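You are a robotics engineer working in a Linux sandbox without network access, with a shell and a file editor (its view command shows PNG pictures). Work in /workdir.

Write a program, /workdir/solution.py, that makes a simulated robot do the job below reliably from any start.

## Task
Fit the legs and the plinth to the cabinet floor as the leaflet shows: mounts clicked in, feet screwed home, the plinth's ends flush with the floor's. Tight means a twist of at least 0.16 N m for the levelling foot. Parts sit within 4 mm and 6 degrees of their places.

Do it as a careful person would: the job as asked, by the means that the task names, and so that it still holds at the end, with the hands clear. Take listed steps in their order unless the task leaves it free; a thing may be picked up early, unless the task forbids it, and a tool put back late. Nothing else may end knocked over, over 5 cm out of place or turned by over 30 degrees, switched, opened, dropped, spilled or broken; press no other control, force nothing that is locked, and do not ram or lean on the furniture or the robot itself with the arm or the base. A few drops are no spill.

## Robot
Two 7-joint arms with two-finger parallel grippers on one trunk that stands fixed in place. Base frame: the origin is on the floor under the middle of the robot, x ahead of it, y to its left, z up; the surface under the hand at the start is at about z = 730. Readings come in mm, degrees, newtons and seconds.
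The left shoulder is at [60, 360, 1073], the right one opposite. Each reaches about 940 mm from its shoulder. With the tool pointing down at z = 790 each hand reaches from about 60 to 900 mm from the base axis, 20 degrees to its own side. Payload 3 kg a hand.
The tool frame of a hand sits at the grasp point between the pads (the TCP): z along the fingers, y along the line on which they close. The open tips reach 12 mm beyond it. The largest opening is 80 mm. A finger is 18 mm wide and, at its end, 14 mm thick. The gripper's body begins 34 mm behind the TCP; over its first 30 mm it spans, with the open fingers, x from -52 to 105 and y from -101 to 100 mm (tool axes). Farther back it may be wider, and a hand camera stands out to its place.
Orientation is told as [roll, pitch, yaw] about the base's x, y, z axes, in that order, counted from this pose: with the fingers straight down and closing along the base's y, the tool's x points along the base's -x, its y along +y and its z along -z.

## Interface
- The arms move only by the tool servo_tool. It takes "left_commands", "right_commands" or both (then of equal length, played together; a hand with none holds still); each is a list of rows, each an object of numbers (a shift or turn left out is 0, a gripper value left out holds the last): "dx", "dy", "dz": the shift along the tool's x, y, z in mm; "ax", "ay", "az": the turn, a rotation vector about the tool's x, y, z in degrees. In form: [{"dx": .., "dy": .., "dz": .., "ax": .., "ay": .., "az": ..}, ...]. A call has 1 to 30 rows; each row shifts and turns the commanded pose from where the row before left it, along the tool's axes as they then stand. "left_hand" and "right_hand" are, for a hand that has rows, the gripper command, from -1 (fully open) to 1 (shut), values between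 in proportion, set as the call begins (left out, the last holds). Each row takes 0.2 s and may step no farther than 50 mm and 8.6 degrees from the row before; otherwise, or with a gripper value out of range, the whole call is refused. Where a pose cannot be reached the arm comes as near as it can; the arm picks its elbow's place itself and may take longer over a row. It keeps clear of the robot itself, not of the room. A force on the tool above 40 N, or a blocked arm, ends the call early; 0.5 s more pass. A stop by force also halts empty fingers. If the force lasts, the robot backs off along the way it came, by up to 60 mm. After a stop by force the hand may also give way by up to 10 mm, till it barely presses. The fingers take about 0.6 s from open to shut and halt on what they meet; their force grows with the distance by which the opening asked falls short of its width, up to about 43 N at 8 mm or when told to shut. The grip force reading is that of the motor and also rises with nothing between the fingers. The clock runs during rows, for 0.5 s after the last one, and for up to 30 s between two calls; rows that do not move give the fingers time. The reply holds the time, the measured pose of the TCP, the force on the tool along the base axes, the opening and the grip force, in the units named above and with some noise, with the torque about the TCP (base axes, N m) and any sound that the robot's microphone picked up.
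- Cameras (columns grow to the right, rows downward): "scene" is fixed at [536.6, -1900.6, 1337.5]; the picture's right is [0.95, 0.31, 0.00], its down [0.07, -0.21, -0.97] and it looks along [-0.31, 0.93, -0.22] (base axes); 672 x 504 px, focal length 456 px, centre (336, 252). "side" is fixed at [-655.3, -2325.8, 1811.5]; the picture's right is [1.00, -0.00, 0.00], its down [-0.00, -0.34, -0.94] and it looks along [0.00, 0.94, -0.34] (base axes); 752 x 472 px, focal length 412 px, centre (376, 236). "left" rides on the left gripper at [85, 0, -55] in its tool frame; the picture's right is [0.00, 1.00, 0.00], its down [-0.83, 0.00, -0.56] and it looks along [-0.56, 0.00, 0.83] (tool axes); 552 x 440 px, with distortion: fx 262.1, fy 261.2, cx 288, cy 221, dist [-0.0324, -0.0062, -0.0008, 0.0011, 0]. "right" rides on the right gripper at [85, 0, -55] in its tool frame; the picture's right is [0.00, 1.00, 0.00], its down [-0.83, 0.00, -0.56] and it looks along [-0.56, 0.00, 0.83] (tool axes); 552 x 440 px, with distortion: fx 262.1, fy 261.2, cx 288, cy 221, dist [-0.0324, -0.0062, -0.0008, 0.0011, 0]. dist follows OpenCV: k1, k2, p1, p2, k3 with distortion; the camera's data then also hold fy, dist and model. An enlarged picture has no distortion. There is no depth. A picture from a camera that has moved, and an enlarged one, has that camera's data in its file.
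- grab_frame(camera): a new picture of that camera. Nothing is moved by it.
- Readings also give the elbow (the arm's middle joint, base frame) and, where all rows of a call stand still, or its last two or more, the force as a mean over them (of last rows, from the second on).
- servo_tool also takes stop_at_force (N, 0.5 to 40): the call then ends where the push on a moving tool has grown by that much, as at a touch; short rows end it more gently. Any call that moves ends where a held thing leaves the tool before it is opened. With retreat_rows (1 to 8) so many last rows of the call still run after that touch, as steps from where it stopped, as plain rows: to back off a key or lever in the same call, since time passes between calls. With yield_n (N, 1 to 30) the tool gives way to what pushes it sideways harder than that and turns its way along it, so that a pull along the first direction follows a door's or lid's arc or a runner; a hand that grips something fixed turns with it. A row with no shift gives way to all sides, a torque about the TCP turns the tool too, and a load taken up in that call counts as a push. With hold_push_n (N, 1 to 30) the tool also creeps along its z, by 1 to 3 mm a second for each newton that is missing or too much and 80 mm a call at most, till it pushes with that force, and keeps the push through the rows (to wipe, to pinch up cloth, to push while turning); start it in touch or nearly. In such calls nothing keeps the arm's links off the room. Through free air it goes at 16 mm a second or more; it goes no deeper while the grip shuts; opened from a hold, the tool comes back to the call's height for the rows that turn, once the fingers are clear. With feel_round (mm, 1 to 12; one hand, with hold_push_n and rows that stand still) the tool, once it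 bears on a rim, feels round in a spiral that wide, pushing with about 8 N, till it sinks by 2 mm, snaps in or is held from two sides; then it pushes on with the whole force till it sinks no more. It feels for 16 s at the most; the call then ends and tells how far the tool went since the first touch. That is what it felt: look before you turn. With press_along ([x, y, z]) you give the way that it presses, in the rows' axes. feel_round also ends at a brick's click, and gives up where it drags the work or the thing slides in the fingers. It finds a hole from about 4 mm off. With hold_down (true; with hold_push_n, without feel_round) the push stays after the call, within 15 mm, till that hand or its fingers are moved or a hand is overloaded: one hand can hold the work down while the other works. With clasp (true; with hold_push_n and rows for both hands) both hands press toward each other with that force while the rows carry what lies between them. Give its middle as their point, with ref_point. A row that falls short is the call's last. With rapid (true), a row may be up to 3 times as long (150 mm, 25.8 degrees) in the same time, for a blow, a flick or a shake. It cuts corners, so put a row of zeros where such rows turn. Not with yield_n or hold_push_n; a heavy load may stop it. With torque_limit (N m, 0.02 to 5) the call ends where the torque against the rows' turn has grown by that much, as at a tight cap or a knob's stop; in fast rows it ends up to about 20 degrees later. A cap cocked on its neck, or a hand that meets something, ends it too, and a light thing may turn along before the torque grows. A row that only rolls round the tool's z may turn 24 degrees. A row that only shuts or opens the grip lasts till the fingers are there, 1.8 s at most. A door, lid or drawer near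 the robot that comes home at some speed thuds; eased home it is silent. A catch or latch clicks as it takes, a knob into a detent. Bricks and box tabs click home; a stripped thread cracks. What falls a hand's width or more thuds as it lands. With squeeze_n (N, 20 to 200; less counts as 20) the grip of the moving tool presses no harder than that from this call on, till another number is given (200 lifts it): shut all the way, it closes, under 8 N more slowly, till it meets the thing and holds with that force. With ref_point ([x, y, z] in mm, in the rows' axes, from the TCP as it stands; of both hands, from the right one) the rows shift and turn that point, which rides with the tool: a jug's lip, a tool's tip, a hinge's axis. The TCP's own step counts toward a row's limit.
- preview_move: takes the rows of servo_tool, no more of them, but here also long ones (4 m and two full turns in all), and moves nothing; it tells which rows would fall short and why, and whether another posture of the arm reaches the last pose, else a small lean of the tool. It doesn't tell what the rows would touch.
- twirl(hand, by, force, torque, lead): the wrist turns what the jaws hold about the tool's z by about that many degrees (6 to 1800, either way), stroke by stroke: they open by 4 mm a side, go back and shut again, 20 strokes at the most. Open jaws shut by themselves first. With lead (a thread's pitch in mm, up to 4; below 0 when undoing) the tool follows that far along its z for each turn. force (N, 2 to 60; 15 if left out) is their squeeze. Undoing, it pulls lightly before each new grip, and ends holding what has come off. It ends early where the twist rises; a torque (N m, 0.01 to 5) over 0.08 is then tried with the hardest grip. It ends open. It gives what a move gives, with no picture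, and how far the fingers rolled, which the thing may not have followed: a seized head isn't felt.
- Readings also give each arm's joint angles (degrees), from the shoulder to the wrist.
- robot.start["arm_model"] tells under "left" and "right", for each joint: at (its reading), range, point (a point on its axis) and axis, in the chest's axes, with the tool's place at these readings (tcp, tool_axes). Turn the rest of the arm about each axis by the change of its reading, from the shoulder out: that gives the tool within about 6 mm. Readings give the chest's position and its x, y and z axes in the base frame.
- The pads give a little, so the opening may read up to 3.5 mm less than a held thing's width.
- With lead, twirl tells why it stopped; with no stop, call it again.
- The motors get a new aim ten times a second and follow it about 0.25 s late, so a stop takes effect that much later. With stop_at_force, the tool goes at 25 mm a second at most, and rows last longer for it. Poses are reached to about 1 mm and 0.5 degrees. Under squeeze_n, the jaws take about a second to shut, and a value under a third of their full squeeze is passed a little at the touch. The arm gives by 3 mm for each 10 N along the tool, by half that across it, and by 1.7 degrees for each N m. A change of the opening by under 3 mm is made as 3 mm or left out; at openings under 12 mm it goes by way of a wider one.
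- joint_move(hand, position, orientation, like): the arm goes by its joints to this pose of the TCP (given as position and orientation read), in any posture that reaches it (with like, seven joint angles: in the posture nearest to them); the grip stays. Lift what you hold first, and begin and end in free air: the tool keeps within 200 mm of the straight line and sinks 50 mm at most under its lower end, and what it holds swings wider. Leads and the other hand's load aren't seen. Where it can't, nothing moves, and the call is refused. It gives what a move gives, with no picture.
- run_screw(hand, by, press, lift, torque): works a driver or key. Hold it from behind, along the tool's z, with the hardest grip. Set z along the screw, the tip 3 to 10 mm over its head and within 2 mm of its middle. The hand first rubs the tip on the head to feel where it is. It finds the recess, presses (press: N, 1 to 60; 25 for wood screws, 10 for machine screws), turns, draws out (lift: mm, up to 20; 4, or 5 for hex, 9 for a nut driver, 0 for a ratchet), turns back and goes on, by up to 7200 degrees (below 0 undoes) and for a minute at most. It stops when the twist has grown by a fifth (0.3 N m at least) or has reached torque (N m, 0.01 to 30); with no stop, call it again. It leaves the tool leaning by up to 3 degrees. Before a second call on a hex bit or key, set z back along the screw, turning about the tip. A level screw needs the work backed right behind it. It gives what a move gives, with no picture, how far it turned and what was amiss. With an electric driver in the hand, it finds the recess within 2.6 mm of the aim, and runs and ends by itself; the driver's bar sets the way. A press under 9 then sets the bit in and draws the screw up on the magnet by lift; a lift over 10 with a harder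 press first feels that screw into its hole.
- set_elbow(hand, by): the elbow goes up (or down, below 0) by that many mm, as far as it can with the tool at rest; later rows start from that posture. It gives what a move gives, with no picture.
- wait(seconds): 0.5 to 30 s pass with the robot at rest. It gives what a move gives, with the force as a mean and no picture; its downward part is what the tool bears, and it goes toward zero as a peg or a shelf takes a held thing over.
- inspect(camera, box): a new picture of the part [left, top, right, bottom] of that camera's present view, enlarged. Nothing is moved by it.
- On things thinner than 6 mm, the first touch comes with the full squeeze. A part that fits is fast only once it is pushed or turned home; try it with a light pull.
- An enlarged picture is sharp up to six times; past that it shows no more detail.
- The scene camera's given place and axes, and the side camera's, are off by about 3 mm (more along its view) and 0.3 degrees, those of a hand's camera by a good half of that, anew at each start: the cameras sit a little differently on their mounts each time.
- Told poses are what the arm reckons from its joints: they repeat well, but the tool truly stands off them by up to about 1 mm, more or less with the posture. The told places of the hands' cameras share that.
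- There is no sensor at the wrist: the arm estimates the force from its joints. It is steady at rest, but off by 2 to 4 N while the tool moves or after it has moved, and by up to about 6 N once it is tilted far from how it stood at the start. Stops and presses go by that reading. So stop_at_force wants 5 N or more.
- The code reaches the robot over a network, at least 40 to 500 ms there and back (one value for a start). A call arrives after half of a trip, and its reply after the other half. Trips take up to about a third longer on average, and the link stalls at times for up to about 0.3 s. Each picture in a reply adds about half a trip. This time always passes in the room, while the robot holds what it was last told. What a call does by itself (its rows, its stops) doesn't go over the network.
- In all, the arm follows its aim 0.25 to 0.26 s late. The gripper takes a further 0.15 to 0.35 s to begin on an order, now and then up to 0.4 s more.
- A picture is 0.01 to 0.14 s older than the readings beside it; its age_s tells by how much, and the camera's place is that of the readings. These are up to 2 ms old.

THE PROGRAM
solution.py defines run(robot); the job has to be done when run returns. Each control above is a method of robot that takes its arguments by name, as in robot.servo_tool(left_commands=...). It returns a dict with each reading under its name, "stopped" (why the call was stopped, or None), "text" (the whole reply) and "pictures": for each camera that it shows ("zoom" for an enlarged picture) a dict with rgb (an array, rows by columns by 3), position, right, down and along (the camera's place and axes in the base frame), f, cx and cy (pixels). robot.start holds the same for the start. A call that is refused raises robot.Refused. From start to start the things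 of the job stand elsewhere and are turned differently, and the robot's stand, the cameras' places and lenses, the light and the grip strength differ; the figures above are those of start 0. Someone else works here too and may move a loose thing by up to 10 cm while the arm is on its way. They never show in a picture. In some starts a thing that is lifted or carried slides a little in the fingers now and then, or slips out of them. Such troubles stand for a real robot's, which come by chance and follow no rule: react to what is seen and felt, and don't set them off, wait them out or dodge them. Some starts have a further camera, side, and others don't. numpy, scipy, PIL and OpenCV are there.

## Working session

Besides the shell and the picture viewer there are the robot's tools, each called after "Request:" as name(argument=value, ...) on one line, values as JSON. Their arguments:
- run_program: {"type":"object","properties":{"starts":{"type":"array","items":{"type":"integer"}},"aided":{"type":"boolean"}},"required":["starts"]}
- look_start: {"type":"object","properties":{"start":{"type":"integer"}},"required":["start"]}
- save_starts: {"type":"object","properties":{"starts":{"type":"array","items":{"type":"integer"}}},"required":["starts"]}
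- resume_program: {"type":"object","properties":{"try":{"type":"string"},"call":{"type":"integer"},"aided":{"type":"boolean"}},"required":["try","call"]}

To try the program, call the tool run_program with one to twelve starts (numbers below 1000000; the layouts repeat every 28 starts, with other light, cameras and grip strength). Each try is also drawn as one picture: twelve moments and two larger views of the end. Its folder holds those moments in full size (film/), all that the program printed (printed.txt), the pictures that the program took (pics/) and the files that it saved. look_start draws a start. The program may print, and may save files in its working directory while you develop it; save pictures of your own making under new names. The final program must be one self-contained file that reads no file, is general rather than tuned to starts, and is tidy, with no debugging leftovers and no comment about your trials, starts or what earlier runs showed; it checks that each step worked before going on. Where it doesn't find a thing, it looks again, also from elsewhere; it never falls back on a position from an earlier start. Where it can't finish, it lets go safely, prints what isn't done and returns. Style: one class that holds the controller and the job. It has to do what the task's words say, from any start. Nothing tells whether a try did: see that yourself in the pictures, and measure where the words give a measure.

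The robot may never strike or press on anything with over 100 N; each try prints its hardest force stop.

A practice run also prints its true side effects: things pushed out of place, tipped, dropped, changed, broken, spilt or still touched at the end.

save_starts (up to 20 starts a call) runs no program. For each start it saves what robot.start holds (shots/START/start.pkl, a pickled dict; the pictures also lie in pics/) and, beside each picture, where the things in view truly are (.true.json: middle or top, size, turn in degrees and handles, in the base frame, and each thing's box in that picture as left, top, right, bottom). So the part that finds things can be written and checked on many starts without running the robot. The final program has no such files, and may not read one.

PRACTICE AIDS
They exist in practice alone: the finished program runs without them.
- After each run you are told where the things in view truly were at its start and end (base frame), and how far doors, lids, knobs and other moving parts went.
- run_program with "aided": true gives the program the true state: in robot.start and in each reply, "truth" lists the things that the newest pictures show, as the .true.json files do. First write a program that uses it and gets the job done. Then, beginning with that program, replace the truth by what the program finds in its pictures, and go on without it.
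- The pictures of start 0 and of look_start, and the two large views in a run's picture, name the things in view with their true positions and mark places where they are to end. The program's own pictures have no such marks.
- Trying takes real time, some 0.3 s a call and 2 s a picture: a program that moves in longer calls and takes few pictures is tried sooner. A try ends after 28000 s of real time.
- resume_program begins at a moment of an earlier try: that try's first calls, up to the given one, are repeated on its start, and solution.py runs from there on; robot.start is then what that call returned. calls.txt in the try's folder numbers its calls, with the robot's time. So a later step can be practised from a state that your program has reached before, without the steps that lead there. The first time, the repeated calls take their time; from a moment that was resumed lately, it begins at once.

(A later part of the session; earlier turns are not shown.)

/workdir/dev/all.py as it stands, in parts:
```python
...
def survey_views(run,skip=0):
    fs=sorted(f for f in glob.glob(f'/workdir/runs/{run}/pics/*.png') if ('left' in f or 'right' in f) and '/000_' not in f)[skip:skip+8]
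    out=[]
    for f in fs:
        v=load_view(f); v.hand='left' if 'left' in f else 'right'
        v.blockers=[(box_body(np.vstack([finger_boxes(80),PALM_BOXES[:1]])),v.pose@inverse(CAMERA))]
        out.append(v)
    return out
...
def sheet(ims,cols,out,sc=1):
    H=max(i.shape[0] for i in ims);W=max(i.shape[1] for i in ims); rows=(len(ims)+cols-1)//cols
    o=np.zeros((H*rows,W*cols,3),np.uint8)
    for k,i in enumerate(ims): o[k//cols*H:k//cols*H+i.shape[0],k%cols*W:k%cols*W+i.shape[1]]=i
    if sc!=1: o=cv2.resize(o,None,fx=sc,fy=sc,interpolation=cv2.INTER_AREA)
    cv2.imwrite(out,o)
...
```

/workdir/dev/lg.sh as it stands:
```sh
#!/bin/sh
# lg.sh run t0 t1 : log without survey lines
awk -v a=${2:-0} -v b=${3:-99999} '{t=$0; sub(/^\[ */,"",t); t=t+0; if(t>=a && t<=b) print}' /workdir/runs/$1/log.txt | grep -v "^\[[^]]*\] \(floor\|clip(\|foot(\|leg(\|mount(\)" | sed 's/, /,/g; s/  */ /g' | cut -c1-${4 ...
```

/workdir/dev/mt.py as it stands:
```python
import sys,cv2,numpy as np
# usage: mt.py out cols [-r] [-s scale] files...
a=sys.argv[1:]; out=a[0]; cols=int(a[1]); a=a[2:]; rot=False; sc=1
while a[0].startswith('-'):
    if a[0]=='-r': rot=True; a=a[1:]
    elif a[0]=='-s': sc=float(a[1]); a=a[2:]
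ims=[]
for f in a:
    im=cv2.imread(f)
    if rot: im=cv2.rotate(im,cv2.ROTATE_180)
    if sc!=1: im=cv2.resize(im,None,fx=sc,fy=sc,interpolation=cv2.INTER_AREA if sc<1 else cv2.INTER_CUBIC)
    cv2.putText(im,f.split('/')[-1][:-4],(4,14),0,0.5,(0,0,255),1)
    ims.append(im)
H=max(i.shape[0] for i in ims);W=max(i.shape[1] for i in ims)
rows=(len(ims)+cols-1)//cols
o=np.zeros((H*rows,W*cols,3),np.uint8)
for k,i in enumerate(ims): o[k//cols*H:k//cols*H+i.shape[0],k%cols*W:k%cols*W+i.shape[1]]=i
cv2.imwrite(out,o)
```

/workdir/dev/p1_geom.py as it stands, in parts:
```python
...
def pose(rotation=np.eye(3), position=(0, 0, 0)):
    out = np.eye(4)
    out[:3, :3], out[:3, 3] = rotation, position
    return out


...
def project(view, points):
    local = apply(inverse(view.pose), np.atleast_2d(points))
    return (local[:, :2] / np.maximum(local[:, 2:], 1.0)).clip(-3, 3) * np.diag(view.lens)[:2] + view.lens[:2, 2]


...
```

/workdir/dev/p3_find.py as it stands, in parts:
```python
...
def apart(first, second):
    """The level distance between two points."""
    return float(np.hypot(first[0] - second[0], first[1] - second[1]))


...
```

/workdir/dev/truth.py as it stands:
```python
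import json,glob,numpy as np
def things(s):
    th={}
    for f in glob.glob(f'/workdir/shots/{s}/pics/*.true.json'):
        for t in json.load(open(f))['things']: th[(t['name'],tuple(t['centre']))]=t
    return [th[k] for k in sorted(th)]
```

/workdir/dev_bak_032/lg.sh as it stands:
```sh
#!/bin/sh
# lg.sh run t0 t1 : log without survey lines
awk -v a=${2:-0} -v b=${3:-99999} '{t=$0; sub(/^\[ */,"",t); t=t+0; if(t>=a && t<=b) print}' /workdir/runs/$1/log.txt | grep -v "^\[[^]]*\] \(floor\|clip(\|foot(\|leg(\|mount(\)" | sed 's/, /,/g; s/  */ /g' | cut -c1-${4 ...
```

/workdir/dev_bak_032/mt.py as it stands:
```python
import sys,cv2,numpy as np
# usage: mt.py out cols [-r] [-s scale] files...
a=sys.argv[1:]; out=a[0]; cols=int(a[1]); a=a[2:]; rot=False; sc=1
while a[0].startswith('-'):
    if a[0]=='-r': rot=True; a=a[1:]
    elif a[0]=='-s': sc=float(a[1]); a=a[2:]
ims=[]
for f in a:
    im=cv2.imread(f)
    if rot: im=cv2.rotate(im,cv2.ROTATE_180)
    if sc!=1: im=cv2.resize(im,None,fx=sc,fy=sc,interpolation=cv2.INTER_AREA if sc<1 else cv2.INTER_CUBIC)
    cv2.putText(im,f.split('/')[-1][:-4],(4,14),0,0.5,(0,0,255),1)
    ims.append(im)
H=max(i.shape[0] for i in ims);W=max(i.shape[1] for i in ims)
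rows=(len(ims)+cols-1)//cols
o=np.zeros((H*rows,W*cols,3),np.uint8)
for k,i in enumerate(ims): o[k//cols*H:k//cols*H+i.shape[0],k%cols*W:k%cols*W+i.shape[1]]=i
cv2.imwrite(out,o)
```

```bash
cd /workdir && dev/lg.sh 034_start14 330 520 130 | head -50
```

```text
[ 330s] pressed [ 0.5 -0.49 -0.52] [-5.1 1.8 31.1] 
[ 340s] f031 fitted clip 0.82 d[0.3,-0.2,0.3] r[-0.0,-0.2,0.6]
[ 340s] pick clip [550.0,156.0,747.0] lean 0 right yaw -59 tilt 0 z 745.6 cost 8.3 real 338
[ 354s] f032 examine clip 0.91 d[-1.3,2.0,2.9] r[-0.2,0.1,-1.2]
[ 372s] f033 held clip 0.84 d[1.2,-2.9,3.3] r[-0.1,0.0,-0.0]
[ 372s] f034 seat mount 0.87 d[-0.6,-1.2,2.5] r[-0.0,0.1,-0.0]
[ 374s] f035 held clip 0.85 d[0.1,0.6,0.3] r[-0.2,-0.0,-0.0]
[ 374s] f036 line clip 0.85 d[-0.0,-0.0,0.0] r[-0.0,-0.0,-0.0]
[ 374s] f037 seat mount 0.92 d[-0.5,-1.1,3.0] r[-0.1,0.1,-0.1]
[ 382s] f038 line clip 0.84 d[-2.6,4.0,-3.5] r[-0.2,0.0,0.0]
[ 382s] f039 seat mount 0.95 d[4.0,0.1,-0.4] r[-0.1,0.0,0.2]
[ 382s] way [-0.33 -1.3 -4.28]
[ 391s] hover 4 miss [-0.05 0.05 -0.09] [-0.16 -0.21 -0.17]
[ 395s] bear [-0.47,-0.14,20.52] [-4.4 -0.3 19.3]
[ 397s] enter clip [-0.35,-0.0,4.51] (rim 21) [ 0.3 0.9 13.2]
[ 400s] pressed [-0.31 0.07 4.16] [-5.9 -1.6 30.7] 
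[ 405s] route [330.0,560.0,1120.0] yaw 100.0 lean 180.0 left hand would fall short: row 3 (row 3: the arm would meet the robot's b
[ 405s] route [330.0,560.0,1120.0] yaw 100.0 lean 180.0 left hand would fall short: row 2,3,4,5,6 (row 2: the arm would meet the o
[ 411s] f040 fitted clip 0.44 d[-1.7,1.6,9.4] r[0.3,-1.1,0.1]
[ 415s] f041 fitted clip 0.48 d[-1.4,1.6,8.4] r[-1.5,-3.5,0.4]
[ 415s] Setback: a clip isn't in its seat.
[ 475s] f042 fitted mount 0.71 d[0.6,0.4,-1.6] r[-0.1,-0.2,0.6]
[ 475s] pick clip [772.0,-341.0,782.0] lean 89 right yaw 87 tilt 44 z 774.5 cost 4.2 real 441
[ 490s] f043 examine clip 0.35 d[-2.1,1.7,-2.0] r[3.7,0.0,3.6]
[ 490s] f044 examine-all clip 0.58 d[21.2,-12.1,-14.0] r[72.2,62.8,-60.0]
[ 490s] pick clip [793.0,-353.0,771.0] lean 83 right yaw -179 tilt 15 z 772.8 cost 10.3 real 450
[ 499s] f045 examine clip 0.26 d[-1.4,-14.5,0.6] r[-3.2,0.3,1.3]
[ 499s] f046 examine-all clip 0.46 d[16.6,19.6,3.5] r[87.7,41.2,-26.5]
[ 499s] Setback: a clip isn't where it was.
```

```bash
cd /workdir && R=runs/034_start14; python3 dev/mt.py /tmp/a.png 3 -s 0.8 ${R}/f032.jpg ${R}/f036.jpg ${R}/f037.jpg ${R}/f038.jpg ${R}/f039.jpg ${R}/f040.jpg; grep -h "the hand met" runs/034_start*/log.txt | cut -c1-220; for s in 0:872 2:209 6:579 7:90 8:176 12:199; do awk -v t=${s#*:} '$1>t-5 && $1<t+0.6' runs/034_start${s%:*}/moves.txt | tail -2 | cut -c1-110; done
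```

```text
[  872s] Setback: the hand met something: stopped in row 5 (left hand): the held thing left the tool; the commanded pose is now the measured one.
[  199s] Setback: the hand met something: stopped in row 3 (left hand): the held thing left the tool; the commanded pose is now the measured one.
[  793s] Setback: the hand met something: stopped in row 7 (right hand): the held thing left the tool; the commanded pose is now the measured one.
[  209s] Setback: the hand met something: stopped in row 7 (left hand): the held thing left the tool; the commanded pose is now the measured one.
[  579s] Setback: the hand met something: stopped in row 9 (right hand): the held thing left the tool; the commanded pose is now the measured one.
[   90s] Setback: the hand met something: stopped in row 8 (right hand): the held thing left the tool; the commanded pose is now the measured one.
[  500s] Setback: the hand met something: stopped in row 4 (left hand): the held thing left the tool; the commanded pose is now the measured one.
[  176s] Setback: the hand met something: stopped in row 19 (left hand): the held thing left the tool; the commanded pose is now the measured one.
  870.6   servo_tool left [640.8, 230.4, 949.3] F[-0.4, -1.4, -1.8] gap 44.8   [-0.3, 0.0, -89.7] []
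  872.4   servo_tool left [640.7, 230.6, 891.5] F[-2.1, 0.6, 0.0] gap 36.0  stopped in row 5 (left hand): the 
  206.0   servo_tool left [703.2, 289.7, 804.9] F[-0.8, 1.6, 0.1] gap 30.1   [-0.2, 0.1, -90.1] []
  208.7   servo_tool left [641.6, 192.8, 958.3] F[-0.6, 0.6, 0.4] gap 0.0 thud stopped in row 7 (left hand): t
  576.5   servo_tool right [593.5, -449.4, 835.2] F[0.2, -0.6, -0.5] gap 28.1   [0.0, 0.2, -38.4] []
  579.1   servo_tool right [604.9, -300.1, 950.7] F[0.6, -0.6, -0.1] gap 7.8 thud stopped in row 9 (right hand
   86.9   servo_tool right [404.1, 49.8, 798.1] F[-0.7, 0.1, -0.7] gap 30.0   [-0.1, 0.1, 134.0] []
   89.6   servo_tool right [398.3, 136.4, 974.9] F[0.0, -1.5, 0.3] gap 0.0 thud stopped in row 8 (right hand):
  171.2   servo_tool left [723.2, 534.2, 798.2] F[-0.2, -0.3, -1.2] gap 30.0   [-0.1, -0.1, -17.0] []
  176.5   servo_tool left [456.3, -56.8, 984.3] F[-0.3, 0.3, -0.6] gap 0.0 thud stopped in row 19 (left hand):
  197.2   servo_tool left [519.5, 326.5, 797.6] F[1.3, 4.5, -0.4] gap 30.0   [-0.2, 0.0, -76.3] []
  198.7   servo_tool left [519.6, 327.2, 876.4] F[2.4, 4.7, -2.6] gap 0.0  stopped in row 3 (left hand): the h
```

View /tmp/a.png

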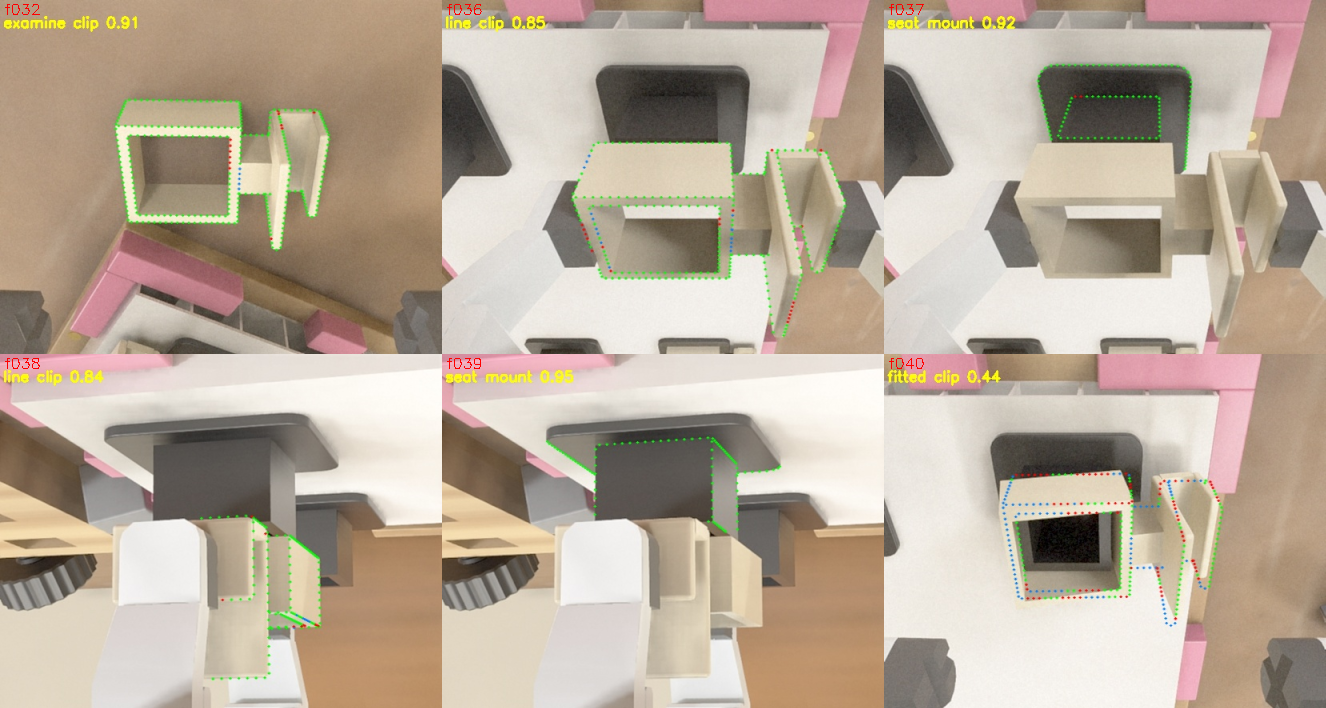

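```bash
cd /workdir
cat >> dev/all.py <<'E'
def last_survey(run,t):
    """the 8 wide views taken last before time t"""
    fs=sorted(f for f in glob.glob(f'/workdir/runs/{run}/pics/*.png') if ('left' in f or 'right' in f) and '/000_' not in f)
    calls=[l.split() for l in open(f'/workdir/runs/{run}/calls.txt')]
    grabs=[c for c in calls if c[2].startswith('grab_frame')]
    n=sum(float(c[1])<=t for c in grabs)
    return survey_views(run,n-8)
def crops(views,p,n=2,half=70,sc=3):
    out=[]
    for v in sorted(views,key=lambda v:apart(v.pose[:3,3],p))[:n]:
        c=project(v,np.array(p,float))[0].astype(int)
        im=cv2.copyMakeBorder(((v.rgb[:,:,::-1]/255.)**0.6*255).astype(np.uint8),200,200,200,200,cv2.BORDER_CONSTANT)[c[1]+200-half:c[1]+200+half,c[0]+200-half:c[0]+200+half]
        out.append(cv2.resize(im,None,fx=sc,fy=sc,interpolation=cv2.INTER_CUBIC))
    return out
E
head -3 runs/034_start0/calls.txt | cut -c1-100; cat > /tmp/v.py <<'E'
exec(open('/workdir/dev/all.py').read())
ims=[]
for s,t,p in ((0,1226,(603,279,772)),(2,329,(688,-4,769)),(7,542,(444,133,751)),(7,2100,(444,133,751))):
    ims+=crops(last_survey(f'034_start{s}',t),p,2,60,3)
sheet([ims[i] for i in (0,2,4,6,1,3,5,7)],4,'/tmp/a.png')
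E
python3 /tmp/v.py; dev/lg.sh 034_start7 85 700 125 | grep -v "hover\|seat \|held \|pressed\|fitted" | head -48
```

```text
1 3.4 s servo_tool
2 6.4 s servo_tool
3 7.2 s servo_tool
[ 132s] pick mount [306.0,164.0,747.0] lean 0 right yaw 147 tilt 0 z 758.2 cost 0.5 real 159
[ 154s] f002 examine mount 0.09 d[-17.4,-0.2,1.1] r[0.0,-0.0,-9.0]
[ 154s] f003 examine-all mount 0.11 d[-12.2,19.5,4.4] r[-14.6,128.3,-62.1]
[ 154s] Setback: a mount isn't where it was.
[ 202s] pick mount [237.0,201.0,748.0] lean 0 right yaw 128 tilt 0 z 758.6 cost 0.5 real 203
[ 216s] route [237.4,201.0,823.6] yaw -52.2 lean 180.0 right hand would fall short: row 6,7,8 (row 6: the arm would meet the 
[ 216s] route [237.4,201.0,823.6] yaw -52.2 lean 180.0 right hand would fall short: row 10 (row 10: the arm would meet the ot
[ 216s] route [237.4,201.0,823.6] yaw -52.2 lean 180.0 right hand would fall short: row 6,7,8,9 (row 6: the arm would meet th
[ 216s] route [237.4,201.0,823.6] yaw -52.2 lean 180.0 right hand would fall short: row 9,10,11,12 (row 9: the arm would meet
[ 216s] Setback: no free way for the hand.
[ 262s] pick mount [237.0,201.0,748.0] lean 0 right yaw 38 tilt 0 z 758.6 cost 0.5 real 243
[ 286s] f004 examine mount 0.91 d[1.6,-0.6,0.9] r[-0.1,0.0,-0.1]
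[ 298s] f005 pegs 0.80 0.02 mount 0.88 d[-0.1,-5.9,1.2] r[-0.3,-0.2,0.2]
[ 318s] enter mount [0.34,0.93,0.96] (rim 10.6) [ 0.3 -1.3 1.4]
[ 324s] servo_tool right [546.0,66.2,772.2] F[-5.8,-5.1,31.4] gap 30.0 snap 
[ 331s] pick mount [623.0,384.0,749.0] lean 0 left yaw -40 tilt 8 z 760.0 cost 1.1 real 302
[ 342s] f009 examine mount 0.89 d[0.2,-1.0,-0.3] r[0.0,-0.1,-0.3]
[ 358s] f010 pegs 0.06 0.92 mount 0.90 d[-3.3,4.8,0.9] r[5.1,29.8,84.7]
[ 375s] f012 examine mount 0.83 d[0.7,0.3,0.0] r[-0.2,-0.2,0.2]
[ 375s] pick mount [393.0,109.0,747.0] lean 0 right yaw 180 tilt 0 z 758.1 cost 0.5 real 335
[ 390s] f013 examine mount 0.90 d[-5.3,1.1,1.5] r[0.2,0.1,-0.5]
[ 422s] enter mount [0.66,0.07,0.88] (rim 10.6) [ 0.8 -0.8 1. ]
[ 428s] servo_tool right [645.6,-162.4,773.1] F[-7.6,-5.1,30.4] gap 30.0 snap 
[ 435s] pick mount [707.0,416.0,749.0] lean 0 left yaw -1 tilt 0 z 759.6 cost 0.5 real 384
[ 446s] f017 examine mount 0.86 d[1.3,5.3,0.3] r[-0.0,0.1,-1.4]
[ 462s] f018 pegs 0.89 0.02 mount 0.86 d[-2.2,5.1,0.9] r[-0.6,0.3,0.0]
[ 480s] f020 examine mount 0.84 d[-0.1,-0.3,-0.6] r[-0.2,0.3,0.1]
[ 480s] pick mount [392.0,109.0,747.0] lean 0 left yaw -30 tilt 0 z 758.1 cost 0.2 real 416
[ 488s] f021 examine mount 0.89 d[1.0,4.0,1.4] r[-0.0,0.1,-0.2]
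[ 542s] Setback: no mount was seen.
[ 595s] pick mount [534.0,144.0,748.0] lean 28 left yaw -87 tilt 29 z 760.5 cost 3.9 real 495
[ 612s] f022 examine mount 0.86 d[-0.4,-1.4,0.6] r[-0.9,2.3,-3.6]
[ 619s] Setback: the fingers met something on the way to a mount.
[ 664s] pick mount [533.0,146.0,749.0] lean 26 right yaw 89 tilt 26 z 761.4 cost 3.3 real 542
[ 682s] f023 examine mount 0.85 d[-1.8,-0.4,-1.3] r[-0.2,1.5,-0.5]
[ 689s] Setback: the fingers met something on the way to a mount.Traceback (most recent call last):
  File "/tmp/v.py", line 5, in <module>
    sheet([ims[i] for i in (0,2,4,6,1,3,5,7)],4,'/tmp/a.png')
           ~~~^^^
IndexError: list index out of range
```

View /tmp/a.png

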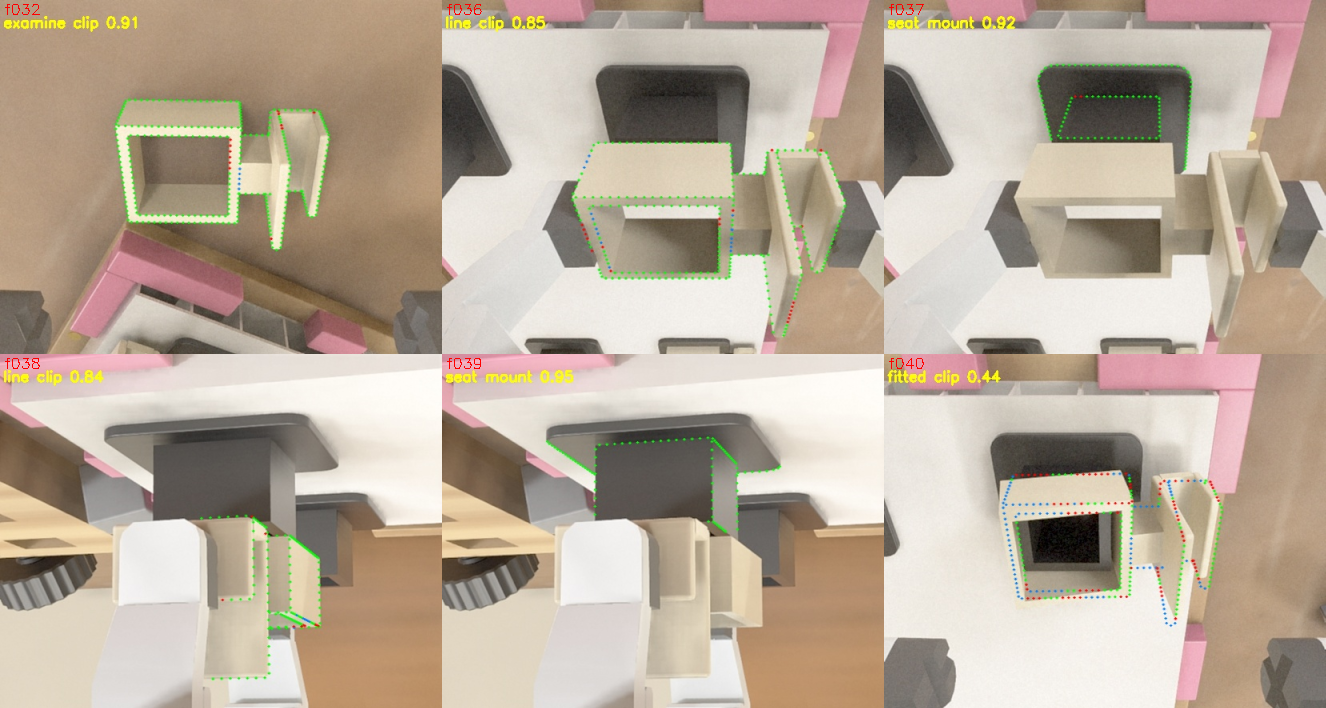

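```bash
cd /workdir; wc -l dev/p*.py; ls runs | tail -15
```

```text
  306 dev/p1_geom.py
   94 dev/p2_models.py
  175 dev/p3_find.py
  120 dev/p4_plan.py
  807 dev/p5_ctrl.py
  112 dev/p6_plinth.py
   49 dev/p7_work.py
    4 dev/p9_run.py
 1667 total
032_start25
032_start3
032_start5
032_start9
033_start15
034_start0
034_start10
034_start12
034_start14
034_start2
034_start3
034_start4
034_start6
034_start7
034_start8
```

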